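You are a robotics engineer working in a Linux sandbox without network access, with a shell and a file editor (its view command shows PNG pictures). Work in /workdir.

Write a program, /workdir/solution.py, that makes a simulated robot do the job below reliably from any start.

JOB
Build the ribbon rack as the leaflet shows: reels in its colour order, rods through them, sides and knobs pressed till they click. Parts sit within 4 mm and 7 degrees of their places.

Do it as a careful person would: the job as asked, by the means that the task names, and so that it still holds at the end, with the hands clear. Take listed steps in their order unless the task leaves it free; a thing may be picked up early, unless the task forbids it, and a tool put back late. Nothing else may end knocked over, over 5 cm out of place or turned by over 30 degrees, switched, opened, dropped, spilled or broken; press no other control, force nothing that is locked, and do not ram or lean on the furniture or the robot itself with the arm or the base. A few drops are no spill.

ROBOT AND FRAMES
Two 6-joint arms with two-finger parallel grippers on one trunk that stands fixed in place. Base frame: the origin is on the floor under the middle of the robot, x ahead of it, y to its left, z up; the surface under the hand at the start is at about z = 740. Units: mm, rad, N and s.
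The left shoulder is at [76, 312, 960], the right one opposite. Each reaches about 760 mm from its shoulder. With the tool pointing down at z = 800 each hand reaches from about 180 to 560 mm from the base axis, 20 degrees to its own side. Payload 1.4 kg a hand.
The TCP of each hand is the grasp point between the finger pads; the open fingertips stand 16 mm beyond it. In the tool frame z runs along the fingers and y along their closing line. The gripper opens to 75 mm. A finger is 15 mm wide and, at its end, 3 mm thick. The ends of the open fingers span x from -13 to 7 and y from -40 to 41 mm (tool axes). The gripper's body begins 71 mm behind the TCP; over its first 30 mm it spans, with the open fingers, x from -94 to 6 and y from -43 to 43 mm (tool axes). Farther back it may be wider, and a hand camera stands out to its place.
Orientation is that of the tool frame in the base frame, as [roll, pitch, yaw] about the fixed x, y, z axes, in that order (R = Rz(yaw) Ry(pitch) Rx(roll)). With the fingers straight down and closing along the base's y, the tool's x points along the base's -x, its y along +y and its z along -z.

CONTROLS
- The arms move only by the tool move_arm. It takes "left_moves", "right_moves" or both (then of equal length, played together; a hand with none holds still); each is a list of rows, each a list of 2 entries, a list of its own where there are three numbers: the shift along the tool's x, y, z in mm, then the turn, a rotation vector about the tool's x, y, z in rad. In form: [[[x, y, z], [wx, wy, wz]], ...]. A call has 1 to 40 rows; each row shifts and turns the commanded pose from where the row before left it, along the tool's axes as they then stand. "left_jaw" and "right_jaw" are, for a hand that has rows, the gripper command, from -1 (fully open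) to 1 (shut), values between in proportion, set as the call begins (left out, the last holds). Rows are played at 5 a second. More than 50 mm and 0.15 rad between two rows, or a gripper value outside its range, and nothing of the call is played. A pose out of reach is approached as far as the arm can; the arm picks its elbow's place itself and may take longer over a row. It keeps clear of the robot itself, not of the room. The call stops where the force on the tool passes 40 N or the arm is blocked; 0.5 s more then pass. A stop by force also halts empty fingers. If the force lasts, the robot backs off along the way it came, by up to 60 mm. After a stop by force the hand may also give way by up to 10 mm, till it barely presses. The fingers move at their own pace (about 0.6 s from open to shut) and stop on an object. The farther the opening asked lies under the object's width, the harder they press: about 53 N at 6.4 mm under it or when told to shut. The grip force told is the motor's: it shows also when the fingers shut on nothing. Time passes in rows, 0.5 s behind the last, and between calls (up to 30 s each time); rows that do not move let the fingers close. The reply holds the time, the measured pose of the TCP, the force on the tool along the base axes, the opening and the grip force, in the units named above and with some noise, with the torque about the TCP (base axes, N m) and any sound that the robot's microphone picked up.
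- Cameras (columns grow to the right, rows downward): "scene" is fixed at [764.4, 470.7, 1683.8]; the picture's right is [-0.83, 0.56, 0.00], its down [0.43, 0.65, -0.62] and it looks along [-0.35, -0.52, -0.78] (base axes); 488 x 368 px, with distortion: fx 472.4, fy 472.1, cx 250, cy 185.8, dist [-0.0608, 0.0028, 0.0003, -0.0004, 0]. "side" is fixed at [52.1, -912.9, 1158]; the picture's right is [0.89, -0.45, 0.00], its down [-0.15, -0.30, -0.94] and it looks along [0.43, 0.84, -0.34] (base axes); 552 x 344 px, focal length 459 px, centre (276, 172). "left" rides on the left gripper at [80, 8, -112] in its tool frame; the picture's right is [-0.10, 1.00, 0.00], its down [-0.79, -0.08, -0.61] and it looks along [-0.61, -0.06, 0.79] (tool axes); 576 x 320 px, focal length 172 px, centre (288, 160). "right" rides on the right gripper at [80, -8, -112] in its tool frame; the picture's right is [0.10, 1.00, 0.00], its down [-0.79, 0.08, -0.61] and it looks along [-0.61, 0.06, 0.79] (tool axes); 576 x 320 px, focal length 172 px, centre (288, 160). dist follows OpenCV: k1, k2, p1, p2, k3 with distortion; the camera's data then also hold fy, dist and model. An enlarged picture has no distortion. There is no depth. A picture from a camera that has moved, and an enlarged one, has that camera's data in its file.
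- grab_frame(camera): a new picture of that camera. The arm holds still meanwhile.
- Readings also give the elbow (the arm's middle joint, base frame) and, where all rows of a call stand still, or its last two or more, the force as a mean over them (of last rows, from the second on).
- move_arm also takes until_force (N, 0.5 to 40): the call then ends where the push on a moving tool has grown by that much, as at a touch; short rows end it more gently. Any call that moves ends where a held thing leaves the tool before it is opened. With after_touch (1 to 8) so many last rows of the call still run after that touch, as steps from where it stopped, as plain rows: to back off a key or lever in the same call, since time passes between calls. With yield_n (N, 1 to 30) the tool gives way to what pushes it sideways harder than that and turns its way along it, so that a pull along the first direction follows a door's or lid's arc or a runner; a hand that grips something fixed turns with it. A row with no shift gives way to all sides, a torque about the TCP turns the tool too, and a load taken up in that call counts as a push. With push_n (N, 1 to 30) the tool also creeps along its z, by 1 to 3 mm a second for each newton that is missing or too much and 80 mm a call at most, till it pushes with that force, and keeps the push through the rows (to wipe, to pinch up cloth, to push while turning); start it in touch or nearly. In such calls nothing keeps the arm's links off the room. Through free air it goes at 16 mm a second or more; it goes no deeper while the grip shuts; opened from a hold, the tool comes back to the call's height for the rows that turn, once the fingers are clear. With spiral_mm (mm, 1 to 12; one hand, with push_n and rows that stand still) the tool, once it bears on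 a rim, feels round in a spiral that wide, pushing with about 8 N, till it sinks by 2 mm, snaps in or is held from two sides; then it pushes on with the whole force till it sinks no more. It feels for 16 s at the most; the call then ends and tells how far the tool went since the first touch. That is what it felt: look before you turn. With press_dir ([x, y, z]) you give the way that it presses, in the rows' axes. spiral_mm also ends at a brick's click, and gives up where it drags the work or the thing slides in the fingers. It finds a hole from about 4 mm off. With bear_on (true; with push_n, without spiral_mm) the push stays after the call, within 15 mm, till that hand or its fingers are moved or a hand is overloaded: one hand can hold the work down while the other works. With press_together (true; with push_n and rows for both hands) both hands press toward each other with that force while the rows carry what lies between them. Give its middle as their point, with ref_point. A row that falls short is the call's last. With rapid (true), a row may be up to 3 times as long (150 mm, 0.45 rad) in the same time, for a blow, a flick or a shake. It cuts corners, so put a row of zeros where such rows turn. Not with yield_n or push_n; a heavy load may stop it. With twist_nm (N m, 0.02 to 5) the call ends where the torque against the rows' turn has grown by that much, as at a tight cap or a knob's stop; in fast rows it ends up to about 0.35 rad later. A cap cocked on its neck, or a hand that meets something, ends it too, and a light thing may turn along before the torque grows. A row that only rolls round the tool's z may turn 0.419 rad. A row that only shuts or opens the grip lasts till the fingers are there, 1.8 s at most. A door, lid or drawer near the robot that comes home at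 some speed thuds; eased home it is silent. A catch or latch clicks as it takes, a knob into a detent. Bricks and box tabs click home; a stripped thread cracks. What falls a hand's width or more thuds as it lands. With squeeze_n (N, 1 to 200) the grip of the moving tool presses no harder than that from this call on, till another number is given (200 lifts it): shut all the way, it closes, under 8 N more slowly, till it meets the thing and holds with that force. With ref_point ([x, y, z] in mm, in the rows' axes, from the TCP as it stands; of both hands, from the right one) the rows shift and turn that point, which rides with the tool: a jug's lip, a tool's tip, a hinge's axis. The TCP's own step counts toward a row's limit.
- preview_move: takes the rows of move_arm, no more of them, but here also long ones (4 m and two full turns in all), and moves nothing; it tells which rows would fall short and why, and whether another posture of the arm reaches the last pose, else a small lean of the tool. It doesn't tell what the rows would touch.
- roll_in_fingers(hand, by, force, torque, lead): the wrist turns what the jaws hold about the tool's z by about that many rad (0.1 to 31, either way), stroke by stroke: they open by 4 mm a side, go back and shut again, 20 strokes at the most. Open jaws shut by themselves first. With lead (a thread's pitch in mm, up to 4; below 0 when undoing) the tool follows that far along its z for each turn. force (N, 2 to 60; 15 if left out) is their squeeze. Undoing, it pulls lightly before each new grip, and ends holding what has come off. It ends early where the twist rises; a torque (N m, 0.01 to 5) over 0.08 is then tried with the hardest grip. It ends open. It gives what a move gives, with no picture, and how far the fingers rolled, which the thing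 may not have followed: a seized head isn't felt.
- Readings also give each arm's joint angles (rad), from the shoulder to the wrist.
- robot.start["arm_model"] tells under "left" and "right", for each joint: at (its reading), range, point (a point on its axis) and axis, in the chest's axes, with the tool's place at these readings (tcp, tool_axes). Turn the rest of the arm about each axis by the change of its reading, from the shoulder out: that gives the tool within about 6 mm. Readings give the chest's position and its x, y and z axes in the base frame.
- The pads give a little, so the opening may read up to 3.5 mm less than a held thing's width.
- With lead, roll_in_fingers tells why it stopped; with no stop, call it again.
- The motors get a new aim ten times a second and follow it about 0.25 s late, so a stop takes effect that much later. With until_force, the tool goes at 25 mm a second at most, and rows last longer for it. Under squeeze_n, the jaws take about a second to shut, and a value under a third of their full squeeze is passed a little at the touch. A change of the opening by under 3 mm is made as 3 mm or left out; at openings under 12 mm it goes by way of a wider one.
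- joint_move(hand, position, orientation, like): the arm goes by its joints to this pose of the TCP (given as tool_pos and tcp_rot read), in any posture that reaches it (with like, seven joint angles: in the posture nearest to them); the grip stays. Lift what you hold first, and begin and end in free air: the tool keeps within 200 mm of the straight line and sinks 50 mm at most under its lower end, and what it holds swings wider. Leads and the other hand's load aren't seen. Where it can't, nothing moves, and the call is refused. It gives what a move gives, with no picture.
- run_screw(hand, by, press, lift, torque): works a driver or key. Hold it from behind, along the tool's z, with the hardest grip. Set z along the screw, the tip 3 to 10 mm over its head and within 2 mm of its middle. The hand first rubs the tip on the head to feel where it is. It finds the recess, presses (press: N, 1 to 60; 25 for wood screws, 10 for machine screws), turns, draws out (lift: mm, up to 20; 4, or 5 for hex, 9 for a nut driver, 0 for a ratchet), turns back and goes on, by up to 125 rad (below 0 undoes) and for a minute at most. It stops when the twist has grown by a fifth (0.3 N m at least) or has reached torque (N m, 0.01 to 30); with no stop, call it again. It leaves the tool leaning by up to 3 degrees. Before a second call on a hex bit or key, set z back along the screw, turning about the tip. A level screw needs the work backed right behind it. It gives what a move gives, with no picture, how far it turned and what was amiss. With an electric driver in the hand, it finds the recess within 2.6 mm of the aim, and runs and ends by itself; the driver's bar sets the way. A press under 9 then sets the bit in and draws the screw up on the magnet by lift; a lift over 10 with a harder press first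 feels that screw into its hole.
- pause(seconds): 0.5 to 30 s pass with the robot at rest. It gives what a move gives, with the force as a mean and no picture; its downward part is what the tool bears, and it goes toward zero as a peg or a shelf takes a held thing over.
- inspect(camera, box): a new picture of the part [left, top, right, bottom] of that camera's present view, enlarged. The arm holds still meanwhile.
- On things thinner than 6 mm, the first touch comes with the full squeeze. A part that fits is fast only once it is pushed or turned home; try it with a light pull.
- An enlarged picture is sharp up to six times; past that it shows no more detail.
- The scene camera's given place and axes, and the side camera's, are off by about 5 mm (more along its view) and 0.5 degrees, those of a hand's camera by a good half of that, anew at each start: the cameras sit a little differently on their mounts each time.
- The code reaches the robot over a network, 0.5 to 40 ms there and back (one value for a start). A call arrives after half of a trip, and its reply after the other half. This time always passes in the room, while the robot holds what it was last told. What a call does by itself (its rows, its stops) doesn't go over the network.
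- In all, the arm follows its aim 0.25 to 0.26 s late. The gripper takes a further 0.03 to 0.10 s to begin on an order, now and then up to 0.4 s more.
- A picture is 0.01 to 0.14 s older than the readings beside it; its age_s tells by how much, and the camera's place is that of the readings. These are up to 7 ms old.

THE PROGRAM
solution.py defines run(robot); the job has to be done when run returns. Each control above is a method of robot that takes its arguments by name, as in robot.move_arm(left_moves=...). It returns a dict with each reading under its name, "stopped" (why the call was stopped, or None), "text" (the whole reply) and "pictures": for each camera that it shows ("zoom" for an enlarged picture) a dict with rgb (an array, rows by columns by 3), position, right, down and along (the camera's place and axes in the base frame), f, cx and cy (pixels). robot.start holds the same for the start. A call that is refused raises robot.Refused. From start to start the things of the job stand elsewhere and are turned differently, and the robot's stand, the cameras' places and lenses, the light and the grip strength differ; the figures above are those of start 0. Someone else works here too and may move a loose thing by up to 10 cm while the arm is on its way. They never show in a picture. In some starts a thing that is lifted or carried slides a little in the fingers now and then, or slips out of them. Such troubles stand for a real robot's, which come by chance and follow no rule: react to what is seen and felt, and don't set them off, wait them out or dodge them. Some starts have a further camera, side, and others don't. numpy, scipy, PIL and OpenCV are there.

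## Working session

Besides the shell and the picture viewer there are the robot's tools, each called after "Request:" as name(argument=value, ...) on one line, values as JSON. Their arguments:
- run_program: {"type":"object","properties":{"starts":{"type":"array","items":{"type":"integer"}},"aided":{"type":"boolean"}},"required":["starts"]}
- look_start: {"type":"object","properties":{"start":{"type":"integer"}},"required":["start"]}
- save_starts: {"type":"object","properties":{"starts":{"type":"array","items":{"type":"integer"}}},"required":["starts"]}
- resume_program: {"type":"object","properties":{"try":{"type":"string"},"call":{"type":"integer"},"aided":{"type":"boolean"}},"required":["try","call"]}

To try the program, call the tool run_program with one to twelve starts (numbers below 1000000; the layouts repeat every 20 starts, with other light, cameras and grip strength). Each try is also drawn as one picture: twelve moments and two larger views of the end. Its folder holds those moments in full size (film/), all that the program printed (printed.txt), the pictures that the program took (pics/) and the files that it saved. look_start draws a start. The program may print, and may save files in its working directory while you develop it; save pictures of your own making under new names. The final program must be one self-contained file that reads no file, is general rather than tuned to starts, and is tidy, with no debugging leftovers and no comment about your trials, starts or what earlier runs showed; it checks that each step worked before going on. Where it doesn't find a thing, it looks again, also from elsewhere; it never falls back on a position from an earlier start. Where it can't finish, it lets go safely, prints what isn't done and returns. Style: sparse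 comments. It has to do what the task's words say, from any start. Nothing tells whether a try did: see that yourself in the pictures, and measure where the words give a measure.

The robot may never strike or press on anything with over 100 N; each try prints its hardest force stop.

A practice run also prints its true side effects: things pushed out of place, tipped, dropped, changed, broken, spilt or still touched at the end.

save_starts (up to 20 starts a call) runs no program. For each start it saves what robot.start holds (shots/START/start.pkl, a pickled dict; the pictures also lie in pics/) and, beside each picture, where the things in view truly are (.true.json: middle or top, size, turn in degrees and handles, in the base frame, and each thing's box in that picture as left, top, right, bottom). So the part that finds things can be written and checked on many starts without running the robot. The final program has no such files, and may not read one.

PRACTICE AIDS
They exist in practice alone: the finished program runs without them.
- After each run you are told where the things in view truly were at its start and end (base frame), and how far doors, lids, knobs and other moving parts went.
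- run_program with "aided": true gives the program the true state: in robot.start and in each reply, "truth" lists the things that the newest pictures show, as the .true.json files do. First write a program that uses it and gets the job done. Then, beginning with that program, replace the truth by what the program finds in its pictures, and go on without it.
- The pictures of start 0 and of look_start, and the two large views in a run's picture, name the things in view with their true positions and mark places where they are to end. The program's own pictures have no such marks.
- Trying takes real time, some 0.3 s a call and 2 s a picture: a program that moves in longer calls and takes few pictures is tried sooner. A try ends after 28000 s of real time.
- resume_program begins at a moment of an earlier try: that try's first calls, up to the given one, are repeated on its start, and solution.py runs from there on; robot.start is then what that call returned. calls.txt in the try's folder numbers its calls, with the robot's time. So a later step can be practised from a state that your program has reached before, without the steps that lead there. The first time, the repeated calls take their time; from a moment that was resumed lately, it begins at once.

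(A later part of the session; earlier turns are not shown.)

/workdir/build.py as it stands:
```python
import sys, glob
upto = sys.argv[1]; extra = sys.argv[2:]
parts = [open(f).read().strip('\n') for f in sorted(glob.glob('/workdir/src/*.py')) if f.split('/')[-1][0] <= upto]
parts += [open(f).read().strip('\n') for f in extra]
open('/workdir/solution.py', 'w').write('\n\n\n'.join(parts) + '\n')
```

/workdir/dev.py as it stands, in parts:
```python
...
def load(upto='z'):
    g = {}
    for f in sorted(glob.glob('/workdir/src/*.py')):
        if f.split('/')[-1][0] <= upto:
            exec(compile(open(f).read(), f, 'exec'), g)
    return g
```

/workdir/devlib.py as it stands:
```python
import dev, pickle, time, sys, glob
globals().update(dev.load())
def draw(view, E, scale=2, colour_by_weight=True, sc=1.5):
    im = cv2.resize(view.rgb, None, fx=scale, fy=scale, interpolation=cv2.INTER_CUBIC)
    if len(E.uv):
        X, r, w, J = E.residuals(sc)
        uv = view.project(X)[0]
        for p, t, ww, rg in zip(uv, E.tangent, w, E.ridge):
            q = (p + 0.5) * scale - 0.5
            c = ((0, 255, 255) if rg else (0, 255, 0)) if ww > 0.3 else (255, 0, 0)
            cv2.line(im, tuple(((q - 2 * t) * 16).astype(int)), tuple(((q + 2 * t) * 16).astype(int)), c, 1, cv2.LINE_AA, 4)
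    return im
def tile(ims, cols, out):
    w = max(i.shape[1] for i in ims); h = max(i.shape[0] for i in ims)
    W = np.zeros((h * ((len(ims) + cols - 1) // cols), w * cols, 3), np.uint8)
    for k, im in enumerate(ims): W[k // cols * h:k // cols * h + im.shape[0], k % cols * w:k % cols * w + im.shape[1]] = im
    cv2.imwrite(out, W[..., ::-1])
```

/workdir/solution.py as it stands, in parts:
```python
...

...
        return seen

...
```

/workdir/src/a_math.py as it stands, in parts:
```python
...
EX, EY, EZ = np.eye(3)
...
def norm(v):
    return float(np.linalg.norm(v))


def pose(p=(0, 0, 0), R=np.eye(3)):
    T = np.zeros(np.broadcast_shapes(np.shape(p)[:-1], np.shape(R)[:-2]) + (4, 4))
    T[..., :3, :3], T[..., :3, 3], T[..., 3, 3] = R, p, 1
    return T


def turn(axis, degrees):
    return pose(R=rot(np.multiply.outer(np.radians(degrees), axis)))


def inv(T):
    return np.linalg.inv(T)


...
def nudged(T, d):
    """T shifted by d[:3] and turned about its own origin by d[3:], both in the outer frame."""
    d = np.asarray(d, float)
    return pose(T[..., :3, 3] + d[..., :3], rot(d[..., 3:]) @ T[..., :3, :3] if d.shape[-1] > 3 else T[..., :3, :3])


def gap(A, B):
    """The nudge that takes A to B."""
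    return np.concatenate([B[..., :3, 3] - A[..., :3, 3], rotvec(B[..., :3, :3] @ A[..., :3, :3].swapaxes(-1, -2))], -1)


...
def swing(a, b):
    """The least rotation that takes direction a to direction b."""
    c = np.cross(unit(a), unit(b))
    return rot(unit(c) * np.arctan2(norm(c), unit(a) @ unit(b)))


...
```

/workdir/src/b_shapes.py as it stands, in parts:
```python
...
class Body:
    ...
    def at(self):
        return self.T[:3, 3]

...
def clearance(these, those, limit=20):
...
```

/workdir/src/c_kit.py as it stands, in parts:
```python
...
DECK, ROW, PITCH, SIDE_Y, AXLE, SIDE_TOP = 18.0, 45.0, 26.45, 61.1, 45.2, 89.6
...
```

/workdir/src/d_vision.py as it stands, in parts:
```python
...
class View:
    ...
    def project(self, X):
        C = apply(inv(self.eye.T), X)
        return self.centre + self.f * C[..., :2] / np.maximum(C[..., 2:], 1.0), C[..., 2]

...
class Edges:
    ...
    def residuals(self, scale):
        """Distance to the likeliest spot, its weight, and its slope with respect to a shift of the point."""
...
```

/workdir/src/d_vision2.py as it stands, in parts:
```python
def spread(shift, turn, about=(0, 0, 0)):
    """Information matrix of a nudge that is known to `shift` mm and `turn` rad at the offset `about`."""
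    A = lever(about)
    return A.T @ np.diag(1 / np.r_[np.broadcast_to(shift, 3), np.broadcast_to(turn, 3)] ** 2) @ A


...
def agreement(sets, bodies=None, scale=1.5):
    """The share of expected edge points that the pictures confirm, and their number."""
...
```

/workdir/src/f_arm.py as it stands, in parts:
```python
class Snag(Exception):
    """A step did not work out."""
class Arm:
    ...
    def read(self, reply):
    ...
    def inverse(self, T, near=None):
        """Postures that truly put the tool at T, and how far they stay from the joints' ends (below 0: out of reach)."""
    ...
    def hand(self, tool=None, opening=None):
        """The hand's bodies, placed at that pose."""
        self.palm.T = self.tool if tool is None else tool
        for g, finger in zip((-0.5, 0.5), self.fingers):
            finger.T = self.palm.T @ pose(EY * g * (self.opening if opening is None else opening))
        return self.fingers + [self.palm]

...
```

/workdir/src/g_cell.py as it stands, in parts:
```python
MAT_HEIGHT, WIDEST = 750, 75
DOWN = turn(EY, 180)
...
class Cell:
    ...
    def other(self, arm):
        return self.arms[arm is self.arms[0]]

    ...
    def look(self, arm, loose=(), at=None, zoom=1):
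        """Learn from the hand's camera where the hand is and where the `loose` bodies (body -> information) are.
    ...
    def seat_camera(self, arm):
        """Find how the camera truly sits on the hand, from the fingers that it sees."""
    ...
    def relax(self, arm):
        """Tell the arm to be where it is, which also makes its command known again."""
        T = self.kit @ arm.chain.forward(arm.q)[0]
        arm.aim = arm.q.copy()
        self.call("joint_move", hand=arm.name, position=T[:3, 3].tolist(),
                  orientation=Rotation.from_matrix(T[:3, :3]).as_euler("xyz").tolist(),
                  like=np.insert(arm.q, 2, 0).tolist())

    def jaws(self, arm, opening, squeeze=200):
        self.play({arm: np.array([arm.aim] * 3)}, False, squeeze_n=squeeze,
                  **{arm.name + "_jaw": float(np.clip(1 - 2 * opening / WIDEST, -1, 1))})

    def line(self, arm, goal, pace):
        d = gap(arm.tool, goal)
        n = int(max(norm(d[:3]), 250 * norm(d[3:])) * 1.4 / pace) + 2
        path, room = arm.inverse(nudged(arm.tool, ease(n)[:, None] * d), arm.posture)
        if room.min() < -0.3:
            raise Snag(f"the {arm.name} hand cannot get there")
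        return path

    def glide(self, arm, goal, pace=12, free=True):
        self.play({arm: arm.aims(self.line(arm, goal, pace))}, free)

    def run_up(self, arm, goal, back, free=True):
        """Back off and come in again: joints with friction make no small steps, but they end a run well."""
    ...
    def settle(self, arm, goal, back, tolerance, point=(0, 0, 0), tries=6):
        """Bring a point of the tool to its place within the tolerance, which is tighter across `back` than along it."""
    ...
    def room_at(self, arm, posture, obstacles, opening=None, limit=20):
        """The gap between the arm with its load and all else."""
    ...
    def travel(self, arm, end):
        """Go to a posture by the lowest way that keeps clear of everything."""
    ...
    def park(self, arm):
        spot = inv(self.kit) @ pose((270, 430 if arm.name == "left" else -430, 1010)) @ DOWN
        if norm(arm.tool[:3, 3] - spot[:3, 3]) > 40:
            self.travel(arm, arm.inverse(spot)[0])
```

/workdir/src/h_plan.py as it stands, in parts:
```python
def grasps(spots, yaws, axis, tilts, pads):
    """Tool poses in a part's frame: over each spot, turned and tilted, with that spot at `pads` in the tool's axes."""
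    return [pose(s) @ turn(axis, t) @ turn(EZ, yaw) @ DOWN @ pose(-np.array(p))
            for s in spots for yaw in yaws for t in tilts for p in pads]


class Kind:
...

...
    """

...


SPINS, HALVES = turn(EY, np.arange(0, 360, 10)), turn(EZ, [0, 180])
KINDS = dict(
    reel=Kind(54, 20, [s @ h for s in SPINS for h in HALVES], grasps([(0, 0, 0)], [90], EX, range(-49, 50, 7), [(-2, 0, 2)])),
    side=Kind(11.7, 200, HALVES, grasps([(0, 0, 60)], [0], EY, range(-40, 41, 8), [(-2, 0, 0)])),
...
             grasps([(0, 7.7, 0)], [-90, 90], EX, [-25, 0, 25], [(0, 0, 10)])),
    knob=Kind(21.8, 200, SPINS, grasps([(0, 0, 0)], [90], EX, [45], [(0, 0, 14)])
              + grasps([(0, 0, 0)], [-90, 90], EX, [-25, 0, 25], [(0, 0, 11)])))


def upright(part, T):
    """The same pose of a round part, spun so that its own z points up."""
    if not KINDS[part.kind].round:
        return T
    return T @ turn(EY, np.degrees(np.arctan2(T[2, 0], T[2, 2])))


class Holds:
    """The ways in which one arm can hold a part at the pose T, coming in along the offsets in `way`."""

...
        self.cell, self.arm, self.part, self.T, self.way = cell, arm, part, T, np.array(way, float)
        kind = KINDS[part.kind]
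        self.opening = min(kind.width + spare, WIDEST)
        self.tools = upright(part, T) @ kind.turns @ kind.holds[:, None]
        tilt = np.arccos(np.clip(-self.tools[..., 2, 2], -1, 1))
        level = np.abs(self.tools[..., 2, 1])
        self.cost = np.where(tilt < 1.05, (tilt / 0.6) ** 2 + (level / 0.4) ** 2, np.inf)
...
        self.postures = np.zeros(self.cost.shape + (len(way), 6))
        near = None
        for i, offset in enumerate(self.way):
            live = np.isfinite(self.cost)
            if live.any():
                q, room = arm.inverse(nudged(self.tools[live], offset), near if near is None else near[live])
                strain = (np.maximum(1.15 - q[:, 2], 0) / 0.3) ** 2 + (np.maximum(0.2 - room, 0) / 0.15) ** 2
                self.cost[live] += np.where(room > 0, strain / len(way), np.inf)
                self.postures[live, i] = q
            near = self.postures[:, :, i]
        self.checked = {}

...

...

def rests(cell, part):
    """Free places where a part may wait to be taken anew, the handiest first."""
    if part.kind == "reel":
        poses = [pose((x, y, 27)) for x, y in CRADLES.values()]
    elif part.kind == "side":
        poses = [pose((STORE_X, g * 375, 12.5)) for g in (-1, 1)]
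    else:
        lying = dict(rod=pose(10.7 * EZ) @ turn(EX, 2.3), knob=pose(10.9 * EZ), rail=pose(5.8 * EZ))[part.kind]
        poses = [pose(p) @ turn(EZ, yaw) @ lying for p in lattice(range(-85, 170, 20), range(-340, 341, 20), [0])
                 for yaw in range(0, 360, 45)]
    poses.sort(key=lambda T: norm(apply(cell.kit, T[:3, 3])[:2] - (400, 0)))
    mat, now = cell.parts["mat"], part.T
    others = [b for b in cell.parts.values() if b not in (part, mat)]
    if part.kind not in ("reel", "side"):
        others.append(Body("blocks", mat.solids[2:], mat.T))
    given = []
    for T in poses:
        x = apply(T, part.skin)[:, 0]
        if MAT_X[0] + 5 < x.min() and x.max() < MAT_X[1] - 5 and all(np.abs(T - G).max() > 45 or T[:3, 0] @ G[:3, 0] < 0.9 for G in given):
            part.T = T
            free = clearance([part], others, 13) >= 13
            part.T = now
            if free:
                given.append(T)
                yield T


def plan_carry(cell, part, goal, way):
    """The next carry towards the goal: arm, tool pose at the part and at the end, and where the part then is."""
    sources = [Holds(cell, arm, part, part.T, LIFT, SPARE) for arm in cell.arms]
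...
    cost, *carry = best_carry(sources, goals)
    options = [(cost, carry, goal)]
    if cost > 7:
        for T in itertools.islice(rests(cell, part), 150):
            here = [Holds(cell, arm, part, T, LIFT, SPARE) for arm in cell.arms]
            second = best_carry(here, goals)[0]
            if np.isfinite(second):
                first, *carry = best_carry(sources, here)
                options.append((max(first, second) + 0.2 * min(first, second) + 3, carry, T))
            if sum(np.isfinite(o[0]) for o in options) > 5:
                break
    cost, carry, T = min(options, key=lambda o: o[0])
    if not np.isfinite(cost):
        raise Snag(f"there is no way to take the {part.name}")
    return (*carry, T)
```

```bash
cd /workdir
python3 - <<'EOF'
s=open('src/h_plan.py').read()
a=s.index('class Kind:'); b=s.index('def upright')
s=s[:a]+'''class Kind:
    """How parts of one kind are taken.

    `turns` are the rotations under which such a part stays the same; `rough` grasps only serve to move it.
    """

    def __init__(self, width, squeeze, turns, holds, rough=()):
        self.width, self.squeeze, self.turns = width, squeeze, np.array(turns)
        self.holds, self.fine, self.round = np.array([*holds, *rough]), len(holds), len(turns) > 4


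SPINS, HALVES = turn(EY, np.arange(0, 360, 10)), turn(EZ, [0, 180])
KINDS = dict(
    reel=Kind(54, 20, [s @ h for s in SPINS for h in HALVES], grasps([(0, 0, 0)], [90], EX, range(-49, 50, 7), [(-2, 0, 2)])),
    side=Kind(11.7, 200, HALVES, grasps([(0, 0, 60)], [0], EY, range(-40, 41, 8), [(-2, 0, 0)])),
    rail=Kind(21.5, 30, HALVES, grasps([(0, 0, 0)], [90], EX, range(-36, 37, 12), [(-2, 0, 7), (-1, 0, 11)]),
              [turn(EY, roll) @ g for roll in (-28, -14, 0, 14, 28)
               for g in grasps(np.outer((-55, 0, 55), EY), [90], EX, (-24, 0, 24), [(0, 0, 12)])]),
    rod=Kind(21.8, 200, SPINS, grasps([(0, 7.7, 0)], [-90], EX, [-45], [(0, 0, 14)]),
             grasps([(0, 7.7, 0)], [-90, 90], EX, [-25, 0, 25], [(0, 0, 10)])),
    knob=Kind(21.8, 200, SPINS, grasps([(0, 0, 0)], [90], EX, [45], [(0, 0, 14)])
              + grasps([(0, 0, 0)], [-90, 90], EX, [-25, 0, 25], [(0, 0, 11)])))


'''+s[b:]
s=s.replace('''    def __init__(self, cell, arm, part, T, way, spare):
''','''    def __init__(self, cell, arm, part, T, way, spare, fine=False):
''').replace('''        self.postures = np.zeros(self.cost.shape''','''        self.cost[kind.fine:] += np.inf if fine else 1
        self.postures = np.zeros(self.cost.shape''')
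s=s.replace("goals = [Holds(cell, arm, part, goal, way, 8) for arm in cell.arms]","goals = [Holds(cell, arm, part, goal, way, 8, True) for arm in cell.arms]")
s=s.replace("LIFT, 14)","LIFT, SPARE)").replace("LIFT = [0 * EZ, 25 * EZ, 60 * EZ]","LIFT, SPARE = [0 * EZ, 25 * EZ, 60 * EZ], 12")
s=s.replace("[:2] - (330, 0)))","[:2] - (400, 0)))").replace("np.abs(T - G).max() > 30","np.abs(T - G).max() > 45")
open('src/h_plan.py','w').write(s)
EOF
cat > src/i_job.py <<'EOF'
def tool_spread(tool, shift, turns):
    """Like spread, for a doubt that is told in the tool's axes."""
    R = np.kron(np.eye(2), tool[:3, :3])
    return R @ spread(shift, turns) @ R.T


RESTING = spread((4, 4, 0.5), (0.03, 0.03, 0.1))
STEADY = spread((0.7, 0.7, 0.02), (0.0003, 0.0003, 0.01))


class Builder(Cell):
    def wake(self, arm):
        """Show the arm the kit from well above, so that it learns its own errors."""
        self.relax(arm)
        shoulder = arm.chain.point[0]
        for share, height, yaw in ((0, 200, 0), (0.5, 150, 50)):
            spot = np.array([0, np.clip(shoulder[1] * (1 - share), -330, 330), height])
            bearing = np.degrees(np.arctan2(*(spot - shoulder)[1::-1]))
            posture, room = arm.inverse(pose(spot) @ turn(EZ, bearing) @ turn(EY, -15) @ turn(EZ, yaw * np.sign(shoulder[1])) @ DOWN)
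            self.travel(arm, posture)
            if not share:
                self.seat_camera(arm)
            self.look(arm)
        self.park(arm)

    def hover(self, arm, tool, way=EZ, least=40):
        """Travel to the first roomy pose on the way back from `tool`."""
        obstacles, options = self.obstacles(arm), []
        for back in range(least, 125, 12):
            posture, room = arm.inverse(nudged(tool, back * way))
            if room > -0.05:
                options.append((self.room_at(arm, posture, obstacles, limit=12), -back, posture))
                if options[-1][0] >= 12:
                    break
        if not options:
            raise Snag(f"the {arm.name} hand cannot get there")
        self.travel(arm, max(options, key=lambda o: o[:2])[2])

    def aligned(self, part, tool, T):
        """The pose nearest to `tool` that puts the part, held as `grip`, at T."""
        raise NotImplementedError

    def look_at(self, arm, part, zoom=1):
        before = part.T
        seen = self.look(arm, {part: RESTING}, part.at, zoom)[part]
        if KINDS[part.kind].round:
            part.T = pose(part.at, swing(before[:3, 1], part.T[:3, 1]) @ before[:3, :3])
        return seen

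    def pick(self, arm, part, tool):
        kind, grip = KINDS[part.kind], inv(tool) @ part.T
        self.jaws(arm, min(kind.width + SPARE, WIDEST))
        self.hover(arm, tool)
        if self.look_at(arm, part) < 0.3:
            raise Snag(f"the {part.name} is not where it was")
        near = max(18, self.room_above(arm, part, part.T @ inv(grip)))
        self.glide(arm, nudged(part.T @ inv(grip), near * EZ))
        self.look_at(arm, part, 2)
        self.settle(arm, nudged(part.T @ inv(grip), near * EZ), 10 * EZ, 1.5)
        tool = part.T @ inv(grip)
        self.glide(arm, nudged(tool, 2 * EZ), 8)
        self.settle(arm, tool, 10 * EZ, 1.0, tries=4)
        self.jaws(arm, 0, kind.squeeze)
        self.jaws(arm, 0, kind.squeeze)
        if not kind.width - 4 < arm.opening < kind.width + 4:
            raise Snag(f"the grip on the {part.name} missed")
        self.look_at(arm, part, 2)
        arm.load, arm.grip = part, inv(arm.tool) @ part.T
        self.glide(arm, nudged(arm.tool, 50 * EZ), 10)

    def room_above(self, arm, part, tool):
        """How far above the grasp the fingers are clear of the part, wherever it may stand between them."""
        for height in range(5, 60, 4):
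            if clearance(arm.hand(nudged(tool, height * EZ), 0)[:2], [part], 3) >= 3:
                break
        return height

    def look_held(self, arm, at, zoom=2):
        part = arm.load
        before = arm.grip
        loose = {part: tool_spread(arm.tool, (1, 0.3, 1), (0.01, 0.05, 0.01)), self.base: STEADY}
        seen = self.look(arm, loose, at, zoom)[part]
        if KINDS[part.kind].round:
            arm.grip = pose(arm.grip[:3, 3], swing(before[:3, 1], arm.grip[:3, 1]) @ before[:3, :3])
        return seen

    def holding(self, arm, tool, T):
        """The pose nearest to `tool` in which the hand has its load at T."""
        kind, now = KINDS[arm.load.kind], (tool @ arm.grip)[:3, :3]
        if kind.round:
            way = np.sign(now[:, 1] @ T[:3, 1]) if arm.load.kind == "reel" else 1
            return pose(T[:3, 3], swing(now[:, 1], way * T[:3, 1]) @ now) @ inv(arm.grip)
        return max(T @ kind.turns, key=lambda S: np.trace(S[:3, :3].T @ now)) @ inv(arm.grip)

    def release(self, arm, way=EZ, back=55):
        part, arm.load = arm.load, None
        self.jaws(arm, min(KINDS[part.kind].width + 10, WIDEST))
        self.glide(arm, nudged(arm.tool, back * way), 10)

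    def set_reel(self, arm, tool, place):
        part = arm.load

        def goal(height):
            return self.holding(arm, tool, nudged(self.base.T @ place, height * EZ))

        self.hover(arm, goal(0))
        self.look_held(arm, part.at - 25 * EZ, 1)
        self.settle(arm, goal(part.at[2] - AXLE), 10 * EZ, 1.5, arm.grip[:3, 3])
        self.glide(arm, goal(13), 8)
        self.look_held(arm, part.at - 10 * EZ)
        self.settle(arm, goal(11), 10 * EZ, 0.6, arm.grip[:3, 3])
        for _ in range(5):
            self.run_up(arm, goal(2), 12 * EZ, False)
            self.look_held(arm, part.at - 10 * EZ)
            if part.at[2] < AXLE + 5.5:
                break
        else:
            raise Snag(f"the {part.name} reel does not go in")
        self.glide(arm, nudged(arm.tool, (AXLE - part.at[2]) * EZ), 4, False)
        self.release(arm)
        part.T = self.base.T @ place
EOF
python3 - <<'EOF'
s=open('/workdir/src/i_job.py').read()
a=s.index('    def aligned('); b=s.index('    def look_at(')
open('/workdir/src/i_job.py','w').write(s[:a]+s[b:])
EOF
cat > hooks.py <<'EOF'
import os, pickle, time, traceback
np.set_printoptions(suppress=True, linewidth=200, precision=1, floatmode="fixed")
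LOG = open("log.txt", "w"); N = dict(call=0, pic=0, depth=0)
def say(*a): print("  " * N["depth"] + " ".join(str(x) for x in a), file=LOG, flush=True)
class Counted:
    def __init__(self, robot): self.robot, self.start, self.Refused = robot, robot.start, robot.Refused
    def __getattr__(self, name):
        def f(**kw):
            N["call"] += 1
            r = getattr(self.robot, name)(**kw)
            extra = [l for l in r["text"].split("\n") if l and not l.startswith(("t:", "left_", "right_", "chest", "left joints", "right joints"))]
            if name not in ("inspect", "grab_frame") and extra: say("#%d" % N["call"], name, "|".join(extra)[:420])
            return r
        return f
def overlay(view, E):
    im = cv2.resize(view.rgb, None, fx=2, fy=2, interpolation=cv2.INTER_CUBIC)
    if len(E.uv):
        X, r, w, J = E.residuals(1.5)
        for p, t, ww, rg in zip(view.project(X)[0], E.tangent, w, E.ridge):
            q = (p + 0.5) * 2 - 0.5
            cv2.line(im, tuple(((q - 2 * t) * 16).astype(int)), tuple(((q + 2 * t) * 16).astype(int)), ((0, 255, 255) if rg else (0, 255, 0)) if ww > 0.3 else (255, 0, 0), 1, cv2.LINE_AA, 4)
    return im
def six(d): return "%s %s" % (d[:3], np.degrees(d[3:]))
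def wrap(cls, name, fn):
    if hasattr(cls, name):
        old = getattr(cls, name); setattr(cls, name, lambda self, *a, **k: fn(old, self, *a, **k))
_fit = fit
def fit(views, *a, **k):
    out = _fit(views, *a, **k); N["last"] = views[0], out[0]; return out
def shot(tag):
    N["pic"] += 1; os.makedirs("ov", exist_ok=True); view, sets = N["last"]
    cv2.imwrite("ov/%03d.jpg" % N["pic"], overlay(view, sets[0])[..., ::-1]); return "%s p%d ag %.2f" % (tag, N["pic"], agreement(sets)[0])
def h_look(old, self, arm, loose=(), *a, **k):
    T0 = arm.tool; B0 = {b: (arm.grip if b is arm.load else b.T) for b in dict(loose)}
    try: seen = old(self, arm, loose, *a, **k)
    finally: tag = shot("look " + arm.name[0])
    say(tag, "tool", six(gap(T0, arm.tool)), *["| %s %.2f d %s%s" % (b.name, seen[b], six(gap(T, arm.grip if b is arm.load else b.T)), " at %s" % b.at) for b, T in B0.items() if b.name != "base" or norm(b.at - T[:3, 3]) > .3])
    return seen
def h_move(name):
    def f(old, self, arm, goal, *a, **k):
        c = N["call"]; r = old(self, arm, goal, *a, **k)
        say(name, "x%d" % (N["call"] - c), "miss", six(gap(goal, arm.tool)), "F", arm.force); return r
    return f
def h_step(name):
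    def f(old, self, *a, **k):
        say("#%d" % N["call"], name, *[getattr(x, "name") for x in a if hasattr(x, "name")]); N["depth"] += 1
        try: return old(self, *a, **k)
        except Snag as e: say("SNAG", e); raise
        finally: N["depth"] -= 1
    return f
def h_seat(old, self, arm):
    m = arm.mount; old(self, arm); say(shot("mount"), six(gap(m, arm.mount)))
def h_jaws(old, self, arm, *a, **k):
    old(self, arm, *a, **k); say("jaws", arm.name[0], a, arm.opening)
wrap(Builder, "look", h_look); wrap(Builder, "seat_camera", h_seat); wrap(Builder, "jaws", h_jaws)
for n in ("glide", "settle"): wrap(Builder, n, h_move(n))
for n in dir(Builder):
    if n in ("wake", "pick", "release", "fetch", "search", "recover") or n.startswith(("set_", "press")): wrap(Builder, n, h_step(n))
def checkpoint(cell, tag):
    keep = lambda o, skip: {k: v for k, v in vars(o).items() if k not in skip}
    state = dict(arms=[dict(keep(a, ("chain", "fingers", "palm", "links", "load")), load=a.load and a.load.name) for a in cell.arms],
                 parts={n: b.T for n, b in cell.parts.items()}, start=cell.robot.start,
                 cell={k: v for k, v in vars(cell).items() if isinstance(v, (np.ndarray, int, float, set))}, scene=cell.scene.T)
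    pickle.dump(state, open("ck_%s.pkl" % tag.replace(" ", "_"), "wb")); say("CHECKPOINT", tag, "call", N["call"])
def restore(robot, path):
    state = pickle.load(open(path, "rb")); now = robot.start; robot.start = state["start"]
    cell = Builder(robot); vars(cell).update(state["cell"]); cell.scene.T = state["scene"]
    for n, T in state["parts"].items(): cell.parts[n].T = T
    for a, s in zip(cell.arms, state["arms"]): vars(a).update(s, load=s["load"] and cell.parts[s["load"]])
    return cell
EOF
cat > x7.py <<'EOF'
def run(robot):
    c = Builder(Counted(robot)); t0 = time.time()
    try:
        for a in c.arms: c.relax(a); c.park(a)
        for a in c.arms: c.wake(a)
        checkpoint(c, "awake")
        for x, row in ((45, "teal blue purple pink"), (-45, "red orange yellow green")):
            for i, n in enumerate(row.split()):
                part, place = c.parts[n], pose((x, (1.5 - i) * PITCH, AXLE))
                arm, A, B, T = plan_carry(c, part, c.base.T @ place, LIFT)
                c.park(c.other(arm)); c.pick(arm, part, A); c.set_reel(arm, B, place)
        for a in c.arms: c.park(a)
        checkpoint(c, "reels")
    except Exception: traceback.print_exc(); say(traceback.format_exc())
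    print("took", round(time.time() - t0))
EOF
python3 build.py i hooks.py x7.py && python3 t14.py 2 17 8
```

```text
2 [ 337.00 -203.00] 18s teal:r1.1/1.9 blue:r1.5/2.0 purple:r2.5/2.1 pink:r1.4/2.1 red:r1.7/2.2 orange:r1.7/2.5 yellow:r1.0/2.4 green:r2.2/2.5 left side:l2.2/0.9 right side:r1.3/2.0 left rod:NONE right rod:NONE right knob:r2.0/2.1 left knob:l1.3/1.2>(55,240,45)>r1.2/2.4 rail:r1.4/2.0
17 [ 504.00 -147.00] 23s teal:r0.7/1.0 blue:r1.2/1.0 purple:r1.7/1.0 pink:r1.0/1.4 red:r1.2/1.3 orange:r1.1/1.5 yellow:l1.0/1.1>(-45,235,0)>r1.0/1.6 green:r1.7/1.7 left side:l1.9/0.9 right side:r1.1/1.7 left rod:l2.3/1.0 right rod:r1.2/1.1>(-85,120,90)>l1.8/1.4 right knob:r1.1/1.4 left knob:l0.9/1.8>(-85,200,90)>r0.9/1.7 rail:NONE
8 [ 452.00 -144.00] 24s teal:r1.0/1.5 blue:r1.3/1.4 purple:r2.0/1.4 pink:r1.1/1.3 red:r1.3/1.6 orange:r1.1/1.7 yellow:l1.1/1.0>(-45,165,0)>r1.1/1.8 green:r2.0/1.9 left side:l2.0/1.0 right side:r1.3/1.7 left rod:l2.5/1.1 right rod:r2.5/1.5>(-85,340,135)>l2.3/1.7 right knob:r1.5/1.4 left knob:l1.2/1.2>(-45,120,135)>r1.1/1.9 rail:NONE
```

Request:
run_program(starts=[0], aided=true)

```text
start 0: the program ran to its end; ended at 86 s after 55 calls; force stops 0; side effects: rr teal is still touched; picture: runs/012_start0/film.png
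truly, at the start (base frame, mm): rod middle [433.0, 165.0, 769.0], turned -90.0 degrees; rod middle [433.0, -445.0, 769.0], turned -90.0 degrees; red ribbon reel middle [513.0, -305.0, 777.0], turned 180.0 degrees; orange ribbon reel middle [353.0, 25.0, 777.0], turned 180.0 degrees; yellow ribbon reel middle [513.0, 95.0, 777.0], turned 180.0 degrees; green ribbon reel middle [353.0, -375.0, 777.0], turned 180.0 degrees; teal ribbon reel middle [513.0, 25.0, 777.0], turned 180.0 degrees; blue ribbon reel middle [513.0, -375.0, 777.0], turned 180.0 degrees; purple ribbon reel middle [353.0, -305.0, 777.0], turned 180.0 degrees; pink ribbon reel middle [353.0, 95.0, 777.0], turned 180.0 degrees; top rail middle [543.0, -140.0, 764.0], turned -90.0 degrees; rack side middle [433.0, 235.0, 798.0], turned -90.0 degrees; rod knob middle [433.0, 60.0, 761.0], turned 0.0 degrees; rack side middle [433.0, -515.0, 798.0], turned -90.0 degrees; rod knob middle [433.0, -340.0, 761.0], turned 0.0 degrees; rack base middle [394.0, -140.0, 763.0], turned -90.0 degrees
truly, at the end (base frame, mm): rod middle [433.0, 165.0, 769.0], turned -90.0 degrees; rod middle [433.0, -445.0, 769.0], turned -90.0 degrees; red ribbon reel middle [513.0, -305.0, 778.0], turned 180.0 degrees; orange ribbon reel middle [353.0, 25.0, 778.0], turned 180.0 degrees; yellow ribbon reel middle [513.0, 95.0, 778.0], turned 180.0 degrees; green ribbon reel middle [353.0, -375.0, 778.0], turned 180.0 degrees; teal ribbon reel middle [443.0, -99.0, 801.0], turned -100.0 degrees; blue ribbon reel middle [513.0, -375.0, 778.0], turned 180.0 degrees; purple ribbon reel middle [353.0, -305.0, 778.0], turned 180.0 degrees; pink ribbon reel middle [353.0, 95.0, 778.0], turned 180.0 degrees; top rail middle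 [543.0, -140.0, 764.0], turned -90.0 degrees; rack side middle [433.0, 235.0, 798.0], turned -90.0 degrees; rod knob middle [433.0, 60.0, 761.0], turned 0.0 degrees; rack side middle [433.0, -515.0, 798.0], turned -90.0 degrees; rod knob middle [433.0, -340.0, 761.0], turned 0.0 degrees; ribbon rack board middle [433.0, -140.0, 754.0], turned -90.0 degrees
Traceback (most recent call last):
  File "solution.py", line 1370, in run
    c.park(c.other(arm)); c.pick(arm, part, A); c.set_reel(arm, B, place)
                                                ~~~~~~~~~~^^^^^^^^^^^^^^^
  File "solution.py", line 1313, in <lambda>
    old = getattr(cls, name); setattr(cls, name, lambda self, *a, **k: fn(old, self, *a, **k))
                                                                       ~~^^^^^^^^^^^^^^^^^^^^
  File "solution.py", line 1334, in f
    try: return old(self, *a, **k)
                ~~~^^^^^^^^^^^^^^^
  File "solution.py", line 1282, in set_reel
    raise Snag(f"the {part.name} reel does not go in")
<run_path>.Snag: the teal reel does not go in
took 139
```

```bash
cd /workdir && wc -l src/* && cat runs/012_start0/log.txt | head -150
```

```text
   72 src/a_math.py
  107 src/b_shapes.py
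   76 src/c_kit.py
   18 src/c_kit2.py
  171 src/d_vision.py
  100 src/d_vision2.py
   55 src/d_vision3.py
   58 src/e_chain.py
  131 src/f_arm.py
  217 src/g_cell.py
  141 src/h_plan.py
  117 src/i_job.py
 1263 total
#3 wake left
  jaws l (30,) 30.5
  jaws l (75,) 75.1
  mount p1 ag 0.81 [-1.1 -1.6 -1.0] [ 0.2  0.2 -0.1]
  look l p2 ag 0.83 tool [ 0.5 -8.1  4.6] [-2.2 -1.3  1.9]
  look l p3 ag 0.81 tool [ 0.1  0.9 -1.7] [ 0.2 -0.0  0.1]
#13 wake right
  jaws r (30,) 30.2
  jaws r (75,) 75.1
  mount p4 ag 0.77 [-1.3 -0.5  1.1] [0.1 0.2 0.0]
  look r p5 ag 0.80 tool [ 2.5 -6.3  3.0] [-1.3  0.2 -0.7]
  look r p6 ag 0.81 tool [-0.6 -1.0 -0.5] [-0.5  0.2 -0.0]
CHECKPOINT awake call 23
#23 pick right teal
  jaws r (66,) 65.9
  look r p7 ag 0.73 tool [-0.9 -3.3 -4.4] [-0.9  0.3  0.5] | teal 0.73 d [ 0.2  1.2 -0.0] [ 0.3 -0.0 -0.3] at [115.2 166.2  27.0]
  glide x1 miss [0.4 0.5 3.9] [ 0.2 -0.3 -0.1] F [0.7 0.6 3.9]
  look r p8 ag 0.76 tool [-1.2  0.1  0.2] [-0.1 -0.2 -0.0] | teal 0.85 d [-0.0 -0.2 -0.2] [0.3 0.0 0.4] at [115.2 166.0  26.8]
  settle x1 miss [0.4 1.1 1.2] [ 0.2 -0.2  0.1] F [0.2 0.8 4.0]
  glide x1 miss [-0.5 -0.9  0.3] [ 0.1  0.1 -0.4] F [-0.9  0.6  3.1]
  settle x4 miss [ 0.9 -0.1 -2.0] [-0.2 -0.1 -0.4] F [2.7 1.6 3.4]
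  jaws r (0, 20) 54.0
  jaws r (0, 20) 54.0
  look r p9 ag 0.63 tool [-0.3 -0.3 -0.7] [-0.0  0.1  0.0] | teal 0.58 d [-1.5  1.3  0.2] [-0.0  0.0  0.2] at [113.7 167.3  27.0]
  glide x1 miss [ -2.3  -3.4 -10.5] [-0.8  1.1 -0.2] F [ 3.5  2.5 -5.0]
#38 set_reel right
  look r p10 ag 0.74 tool [ 1.2  0.1 -0.2] [-0.1 -0.0 -0.0] | teal 0.66 d [ 0.2 -0.0 -0.0] [0.0 0.5 0.0] at [45.7 38.6 83.2] | base 0.86 d [-0.4 -0.1  0.0] [0.0 0.0 0.0] at [-0.4 -0.1  0.0]
  settle x2 miss [-0.2  0.3  1.0] [ 0.3 -0.2  0.1] F [-1.1  0.7  3.8]
  glide x1 miss [-0.5 -0.2  0.6] [ 0.1 -0.1 -0.2] F [-0.6 -0.9  4.3]
  look r p11 ag 0.74 tool [ 1.1 -1.2  0.5] [-0.3 -0.2 -0.2] | teal 0.55 d [ 0.2 -0.0 -0.7] [ 0.0 -1.0  0.1] at [45.2 37.9 59.8] | base 0.88 d [-0.5  0.1  0.0] [-0.0 -0.0 -0.1] at [-0.8  0.1  0.0]
  settle x1 miss [ 0.4 -0.4  0.7] [ 0.1 -0.1 -0.2] F [-0.5 -1.1  3.8]
  look r p12 ag 0.73 tool [0.3 0.1 0.6] [-0.0 -0.1 -0.0] | teal 0.67 d [ 0.4 -0.0 -0.9] [-0.0 -0.6  0.0] at [45.3 37.8 53.7]
  look r p13 ag 0.74 tool [-0.7 -0.2  0.3] [-0.1  0.2 -0.0] | teal 0.70 d [ 0.1  0.1 -0.7] [0.0 1.9 0.0] at [43.5 39.2 53.5]
  look r p14 ag 0.71 tool [ 1.7 -2.0  0.6] [ 0.1 -0.2 -0.3] | teal 0.59 d [-0.7  0.2 -1.7] [0.1 7.4 0.1] at [45.1 41.2 52.2]
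  look r p15 ag 0.72 tool [ 0.6 -1.4 -0.1] [ 0.2  0.0 -0.1] | teal 0.64 d [-1.4  0.2 -1.7] [0.1 8.2 0.1] at [44.8 41.0 52.0]
  look r p16 ag 0.70 tool [ 0.4 -0.5 -0.1] [ 0.2 -0.0 -0.1] | teal 0.52 d [-1.3  0.1 -0.7] [0.1 4.4 0.1] at [44.5 41.0 52.0] | base 0.80 d [ 0.1 -0.3  0.0] [ 0.0  0.0 -0.0] at [-0.9 -0.4  0.0]
  SNAG the teal reel does not go in
Traceback (most recent call last):
  File "solution.py", line 1370, in run
    c.park(c.other(arm)); c.pick(arm, part, A); c.set_reel(arm, B, place)
                                                ~~~~~~~~~~^^^^^^^^^^^^^^^
  File "solution.py", line 1313, in <lambda>
    old = getattr(cls, name); setattr(cls, name, lambda self, *a, **k: fn(old, self, *a, **k))
                                                                       ~~^^^^^^^^^^^^^^^^^^^^
  File "solution.py", line 1334, in f
    try: return old(self, *a, **k)
                ~~~^^^^^^^^^^^^^^^
  File "solution.py", line 1282, in set_reel
    raise Snag(f"the {part.name} reel does not go in")
<run_path>.Snag: the teal reel does not go in
```

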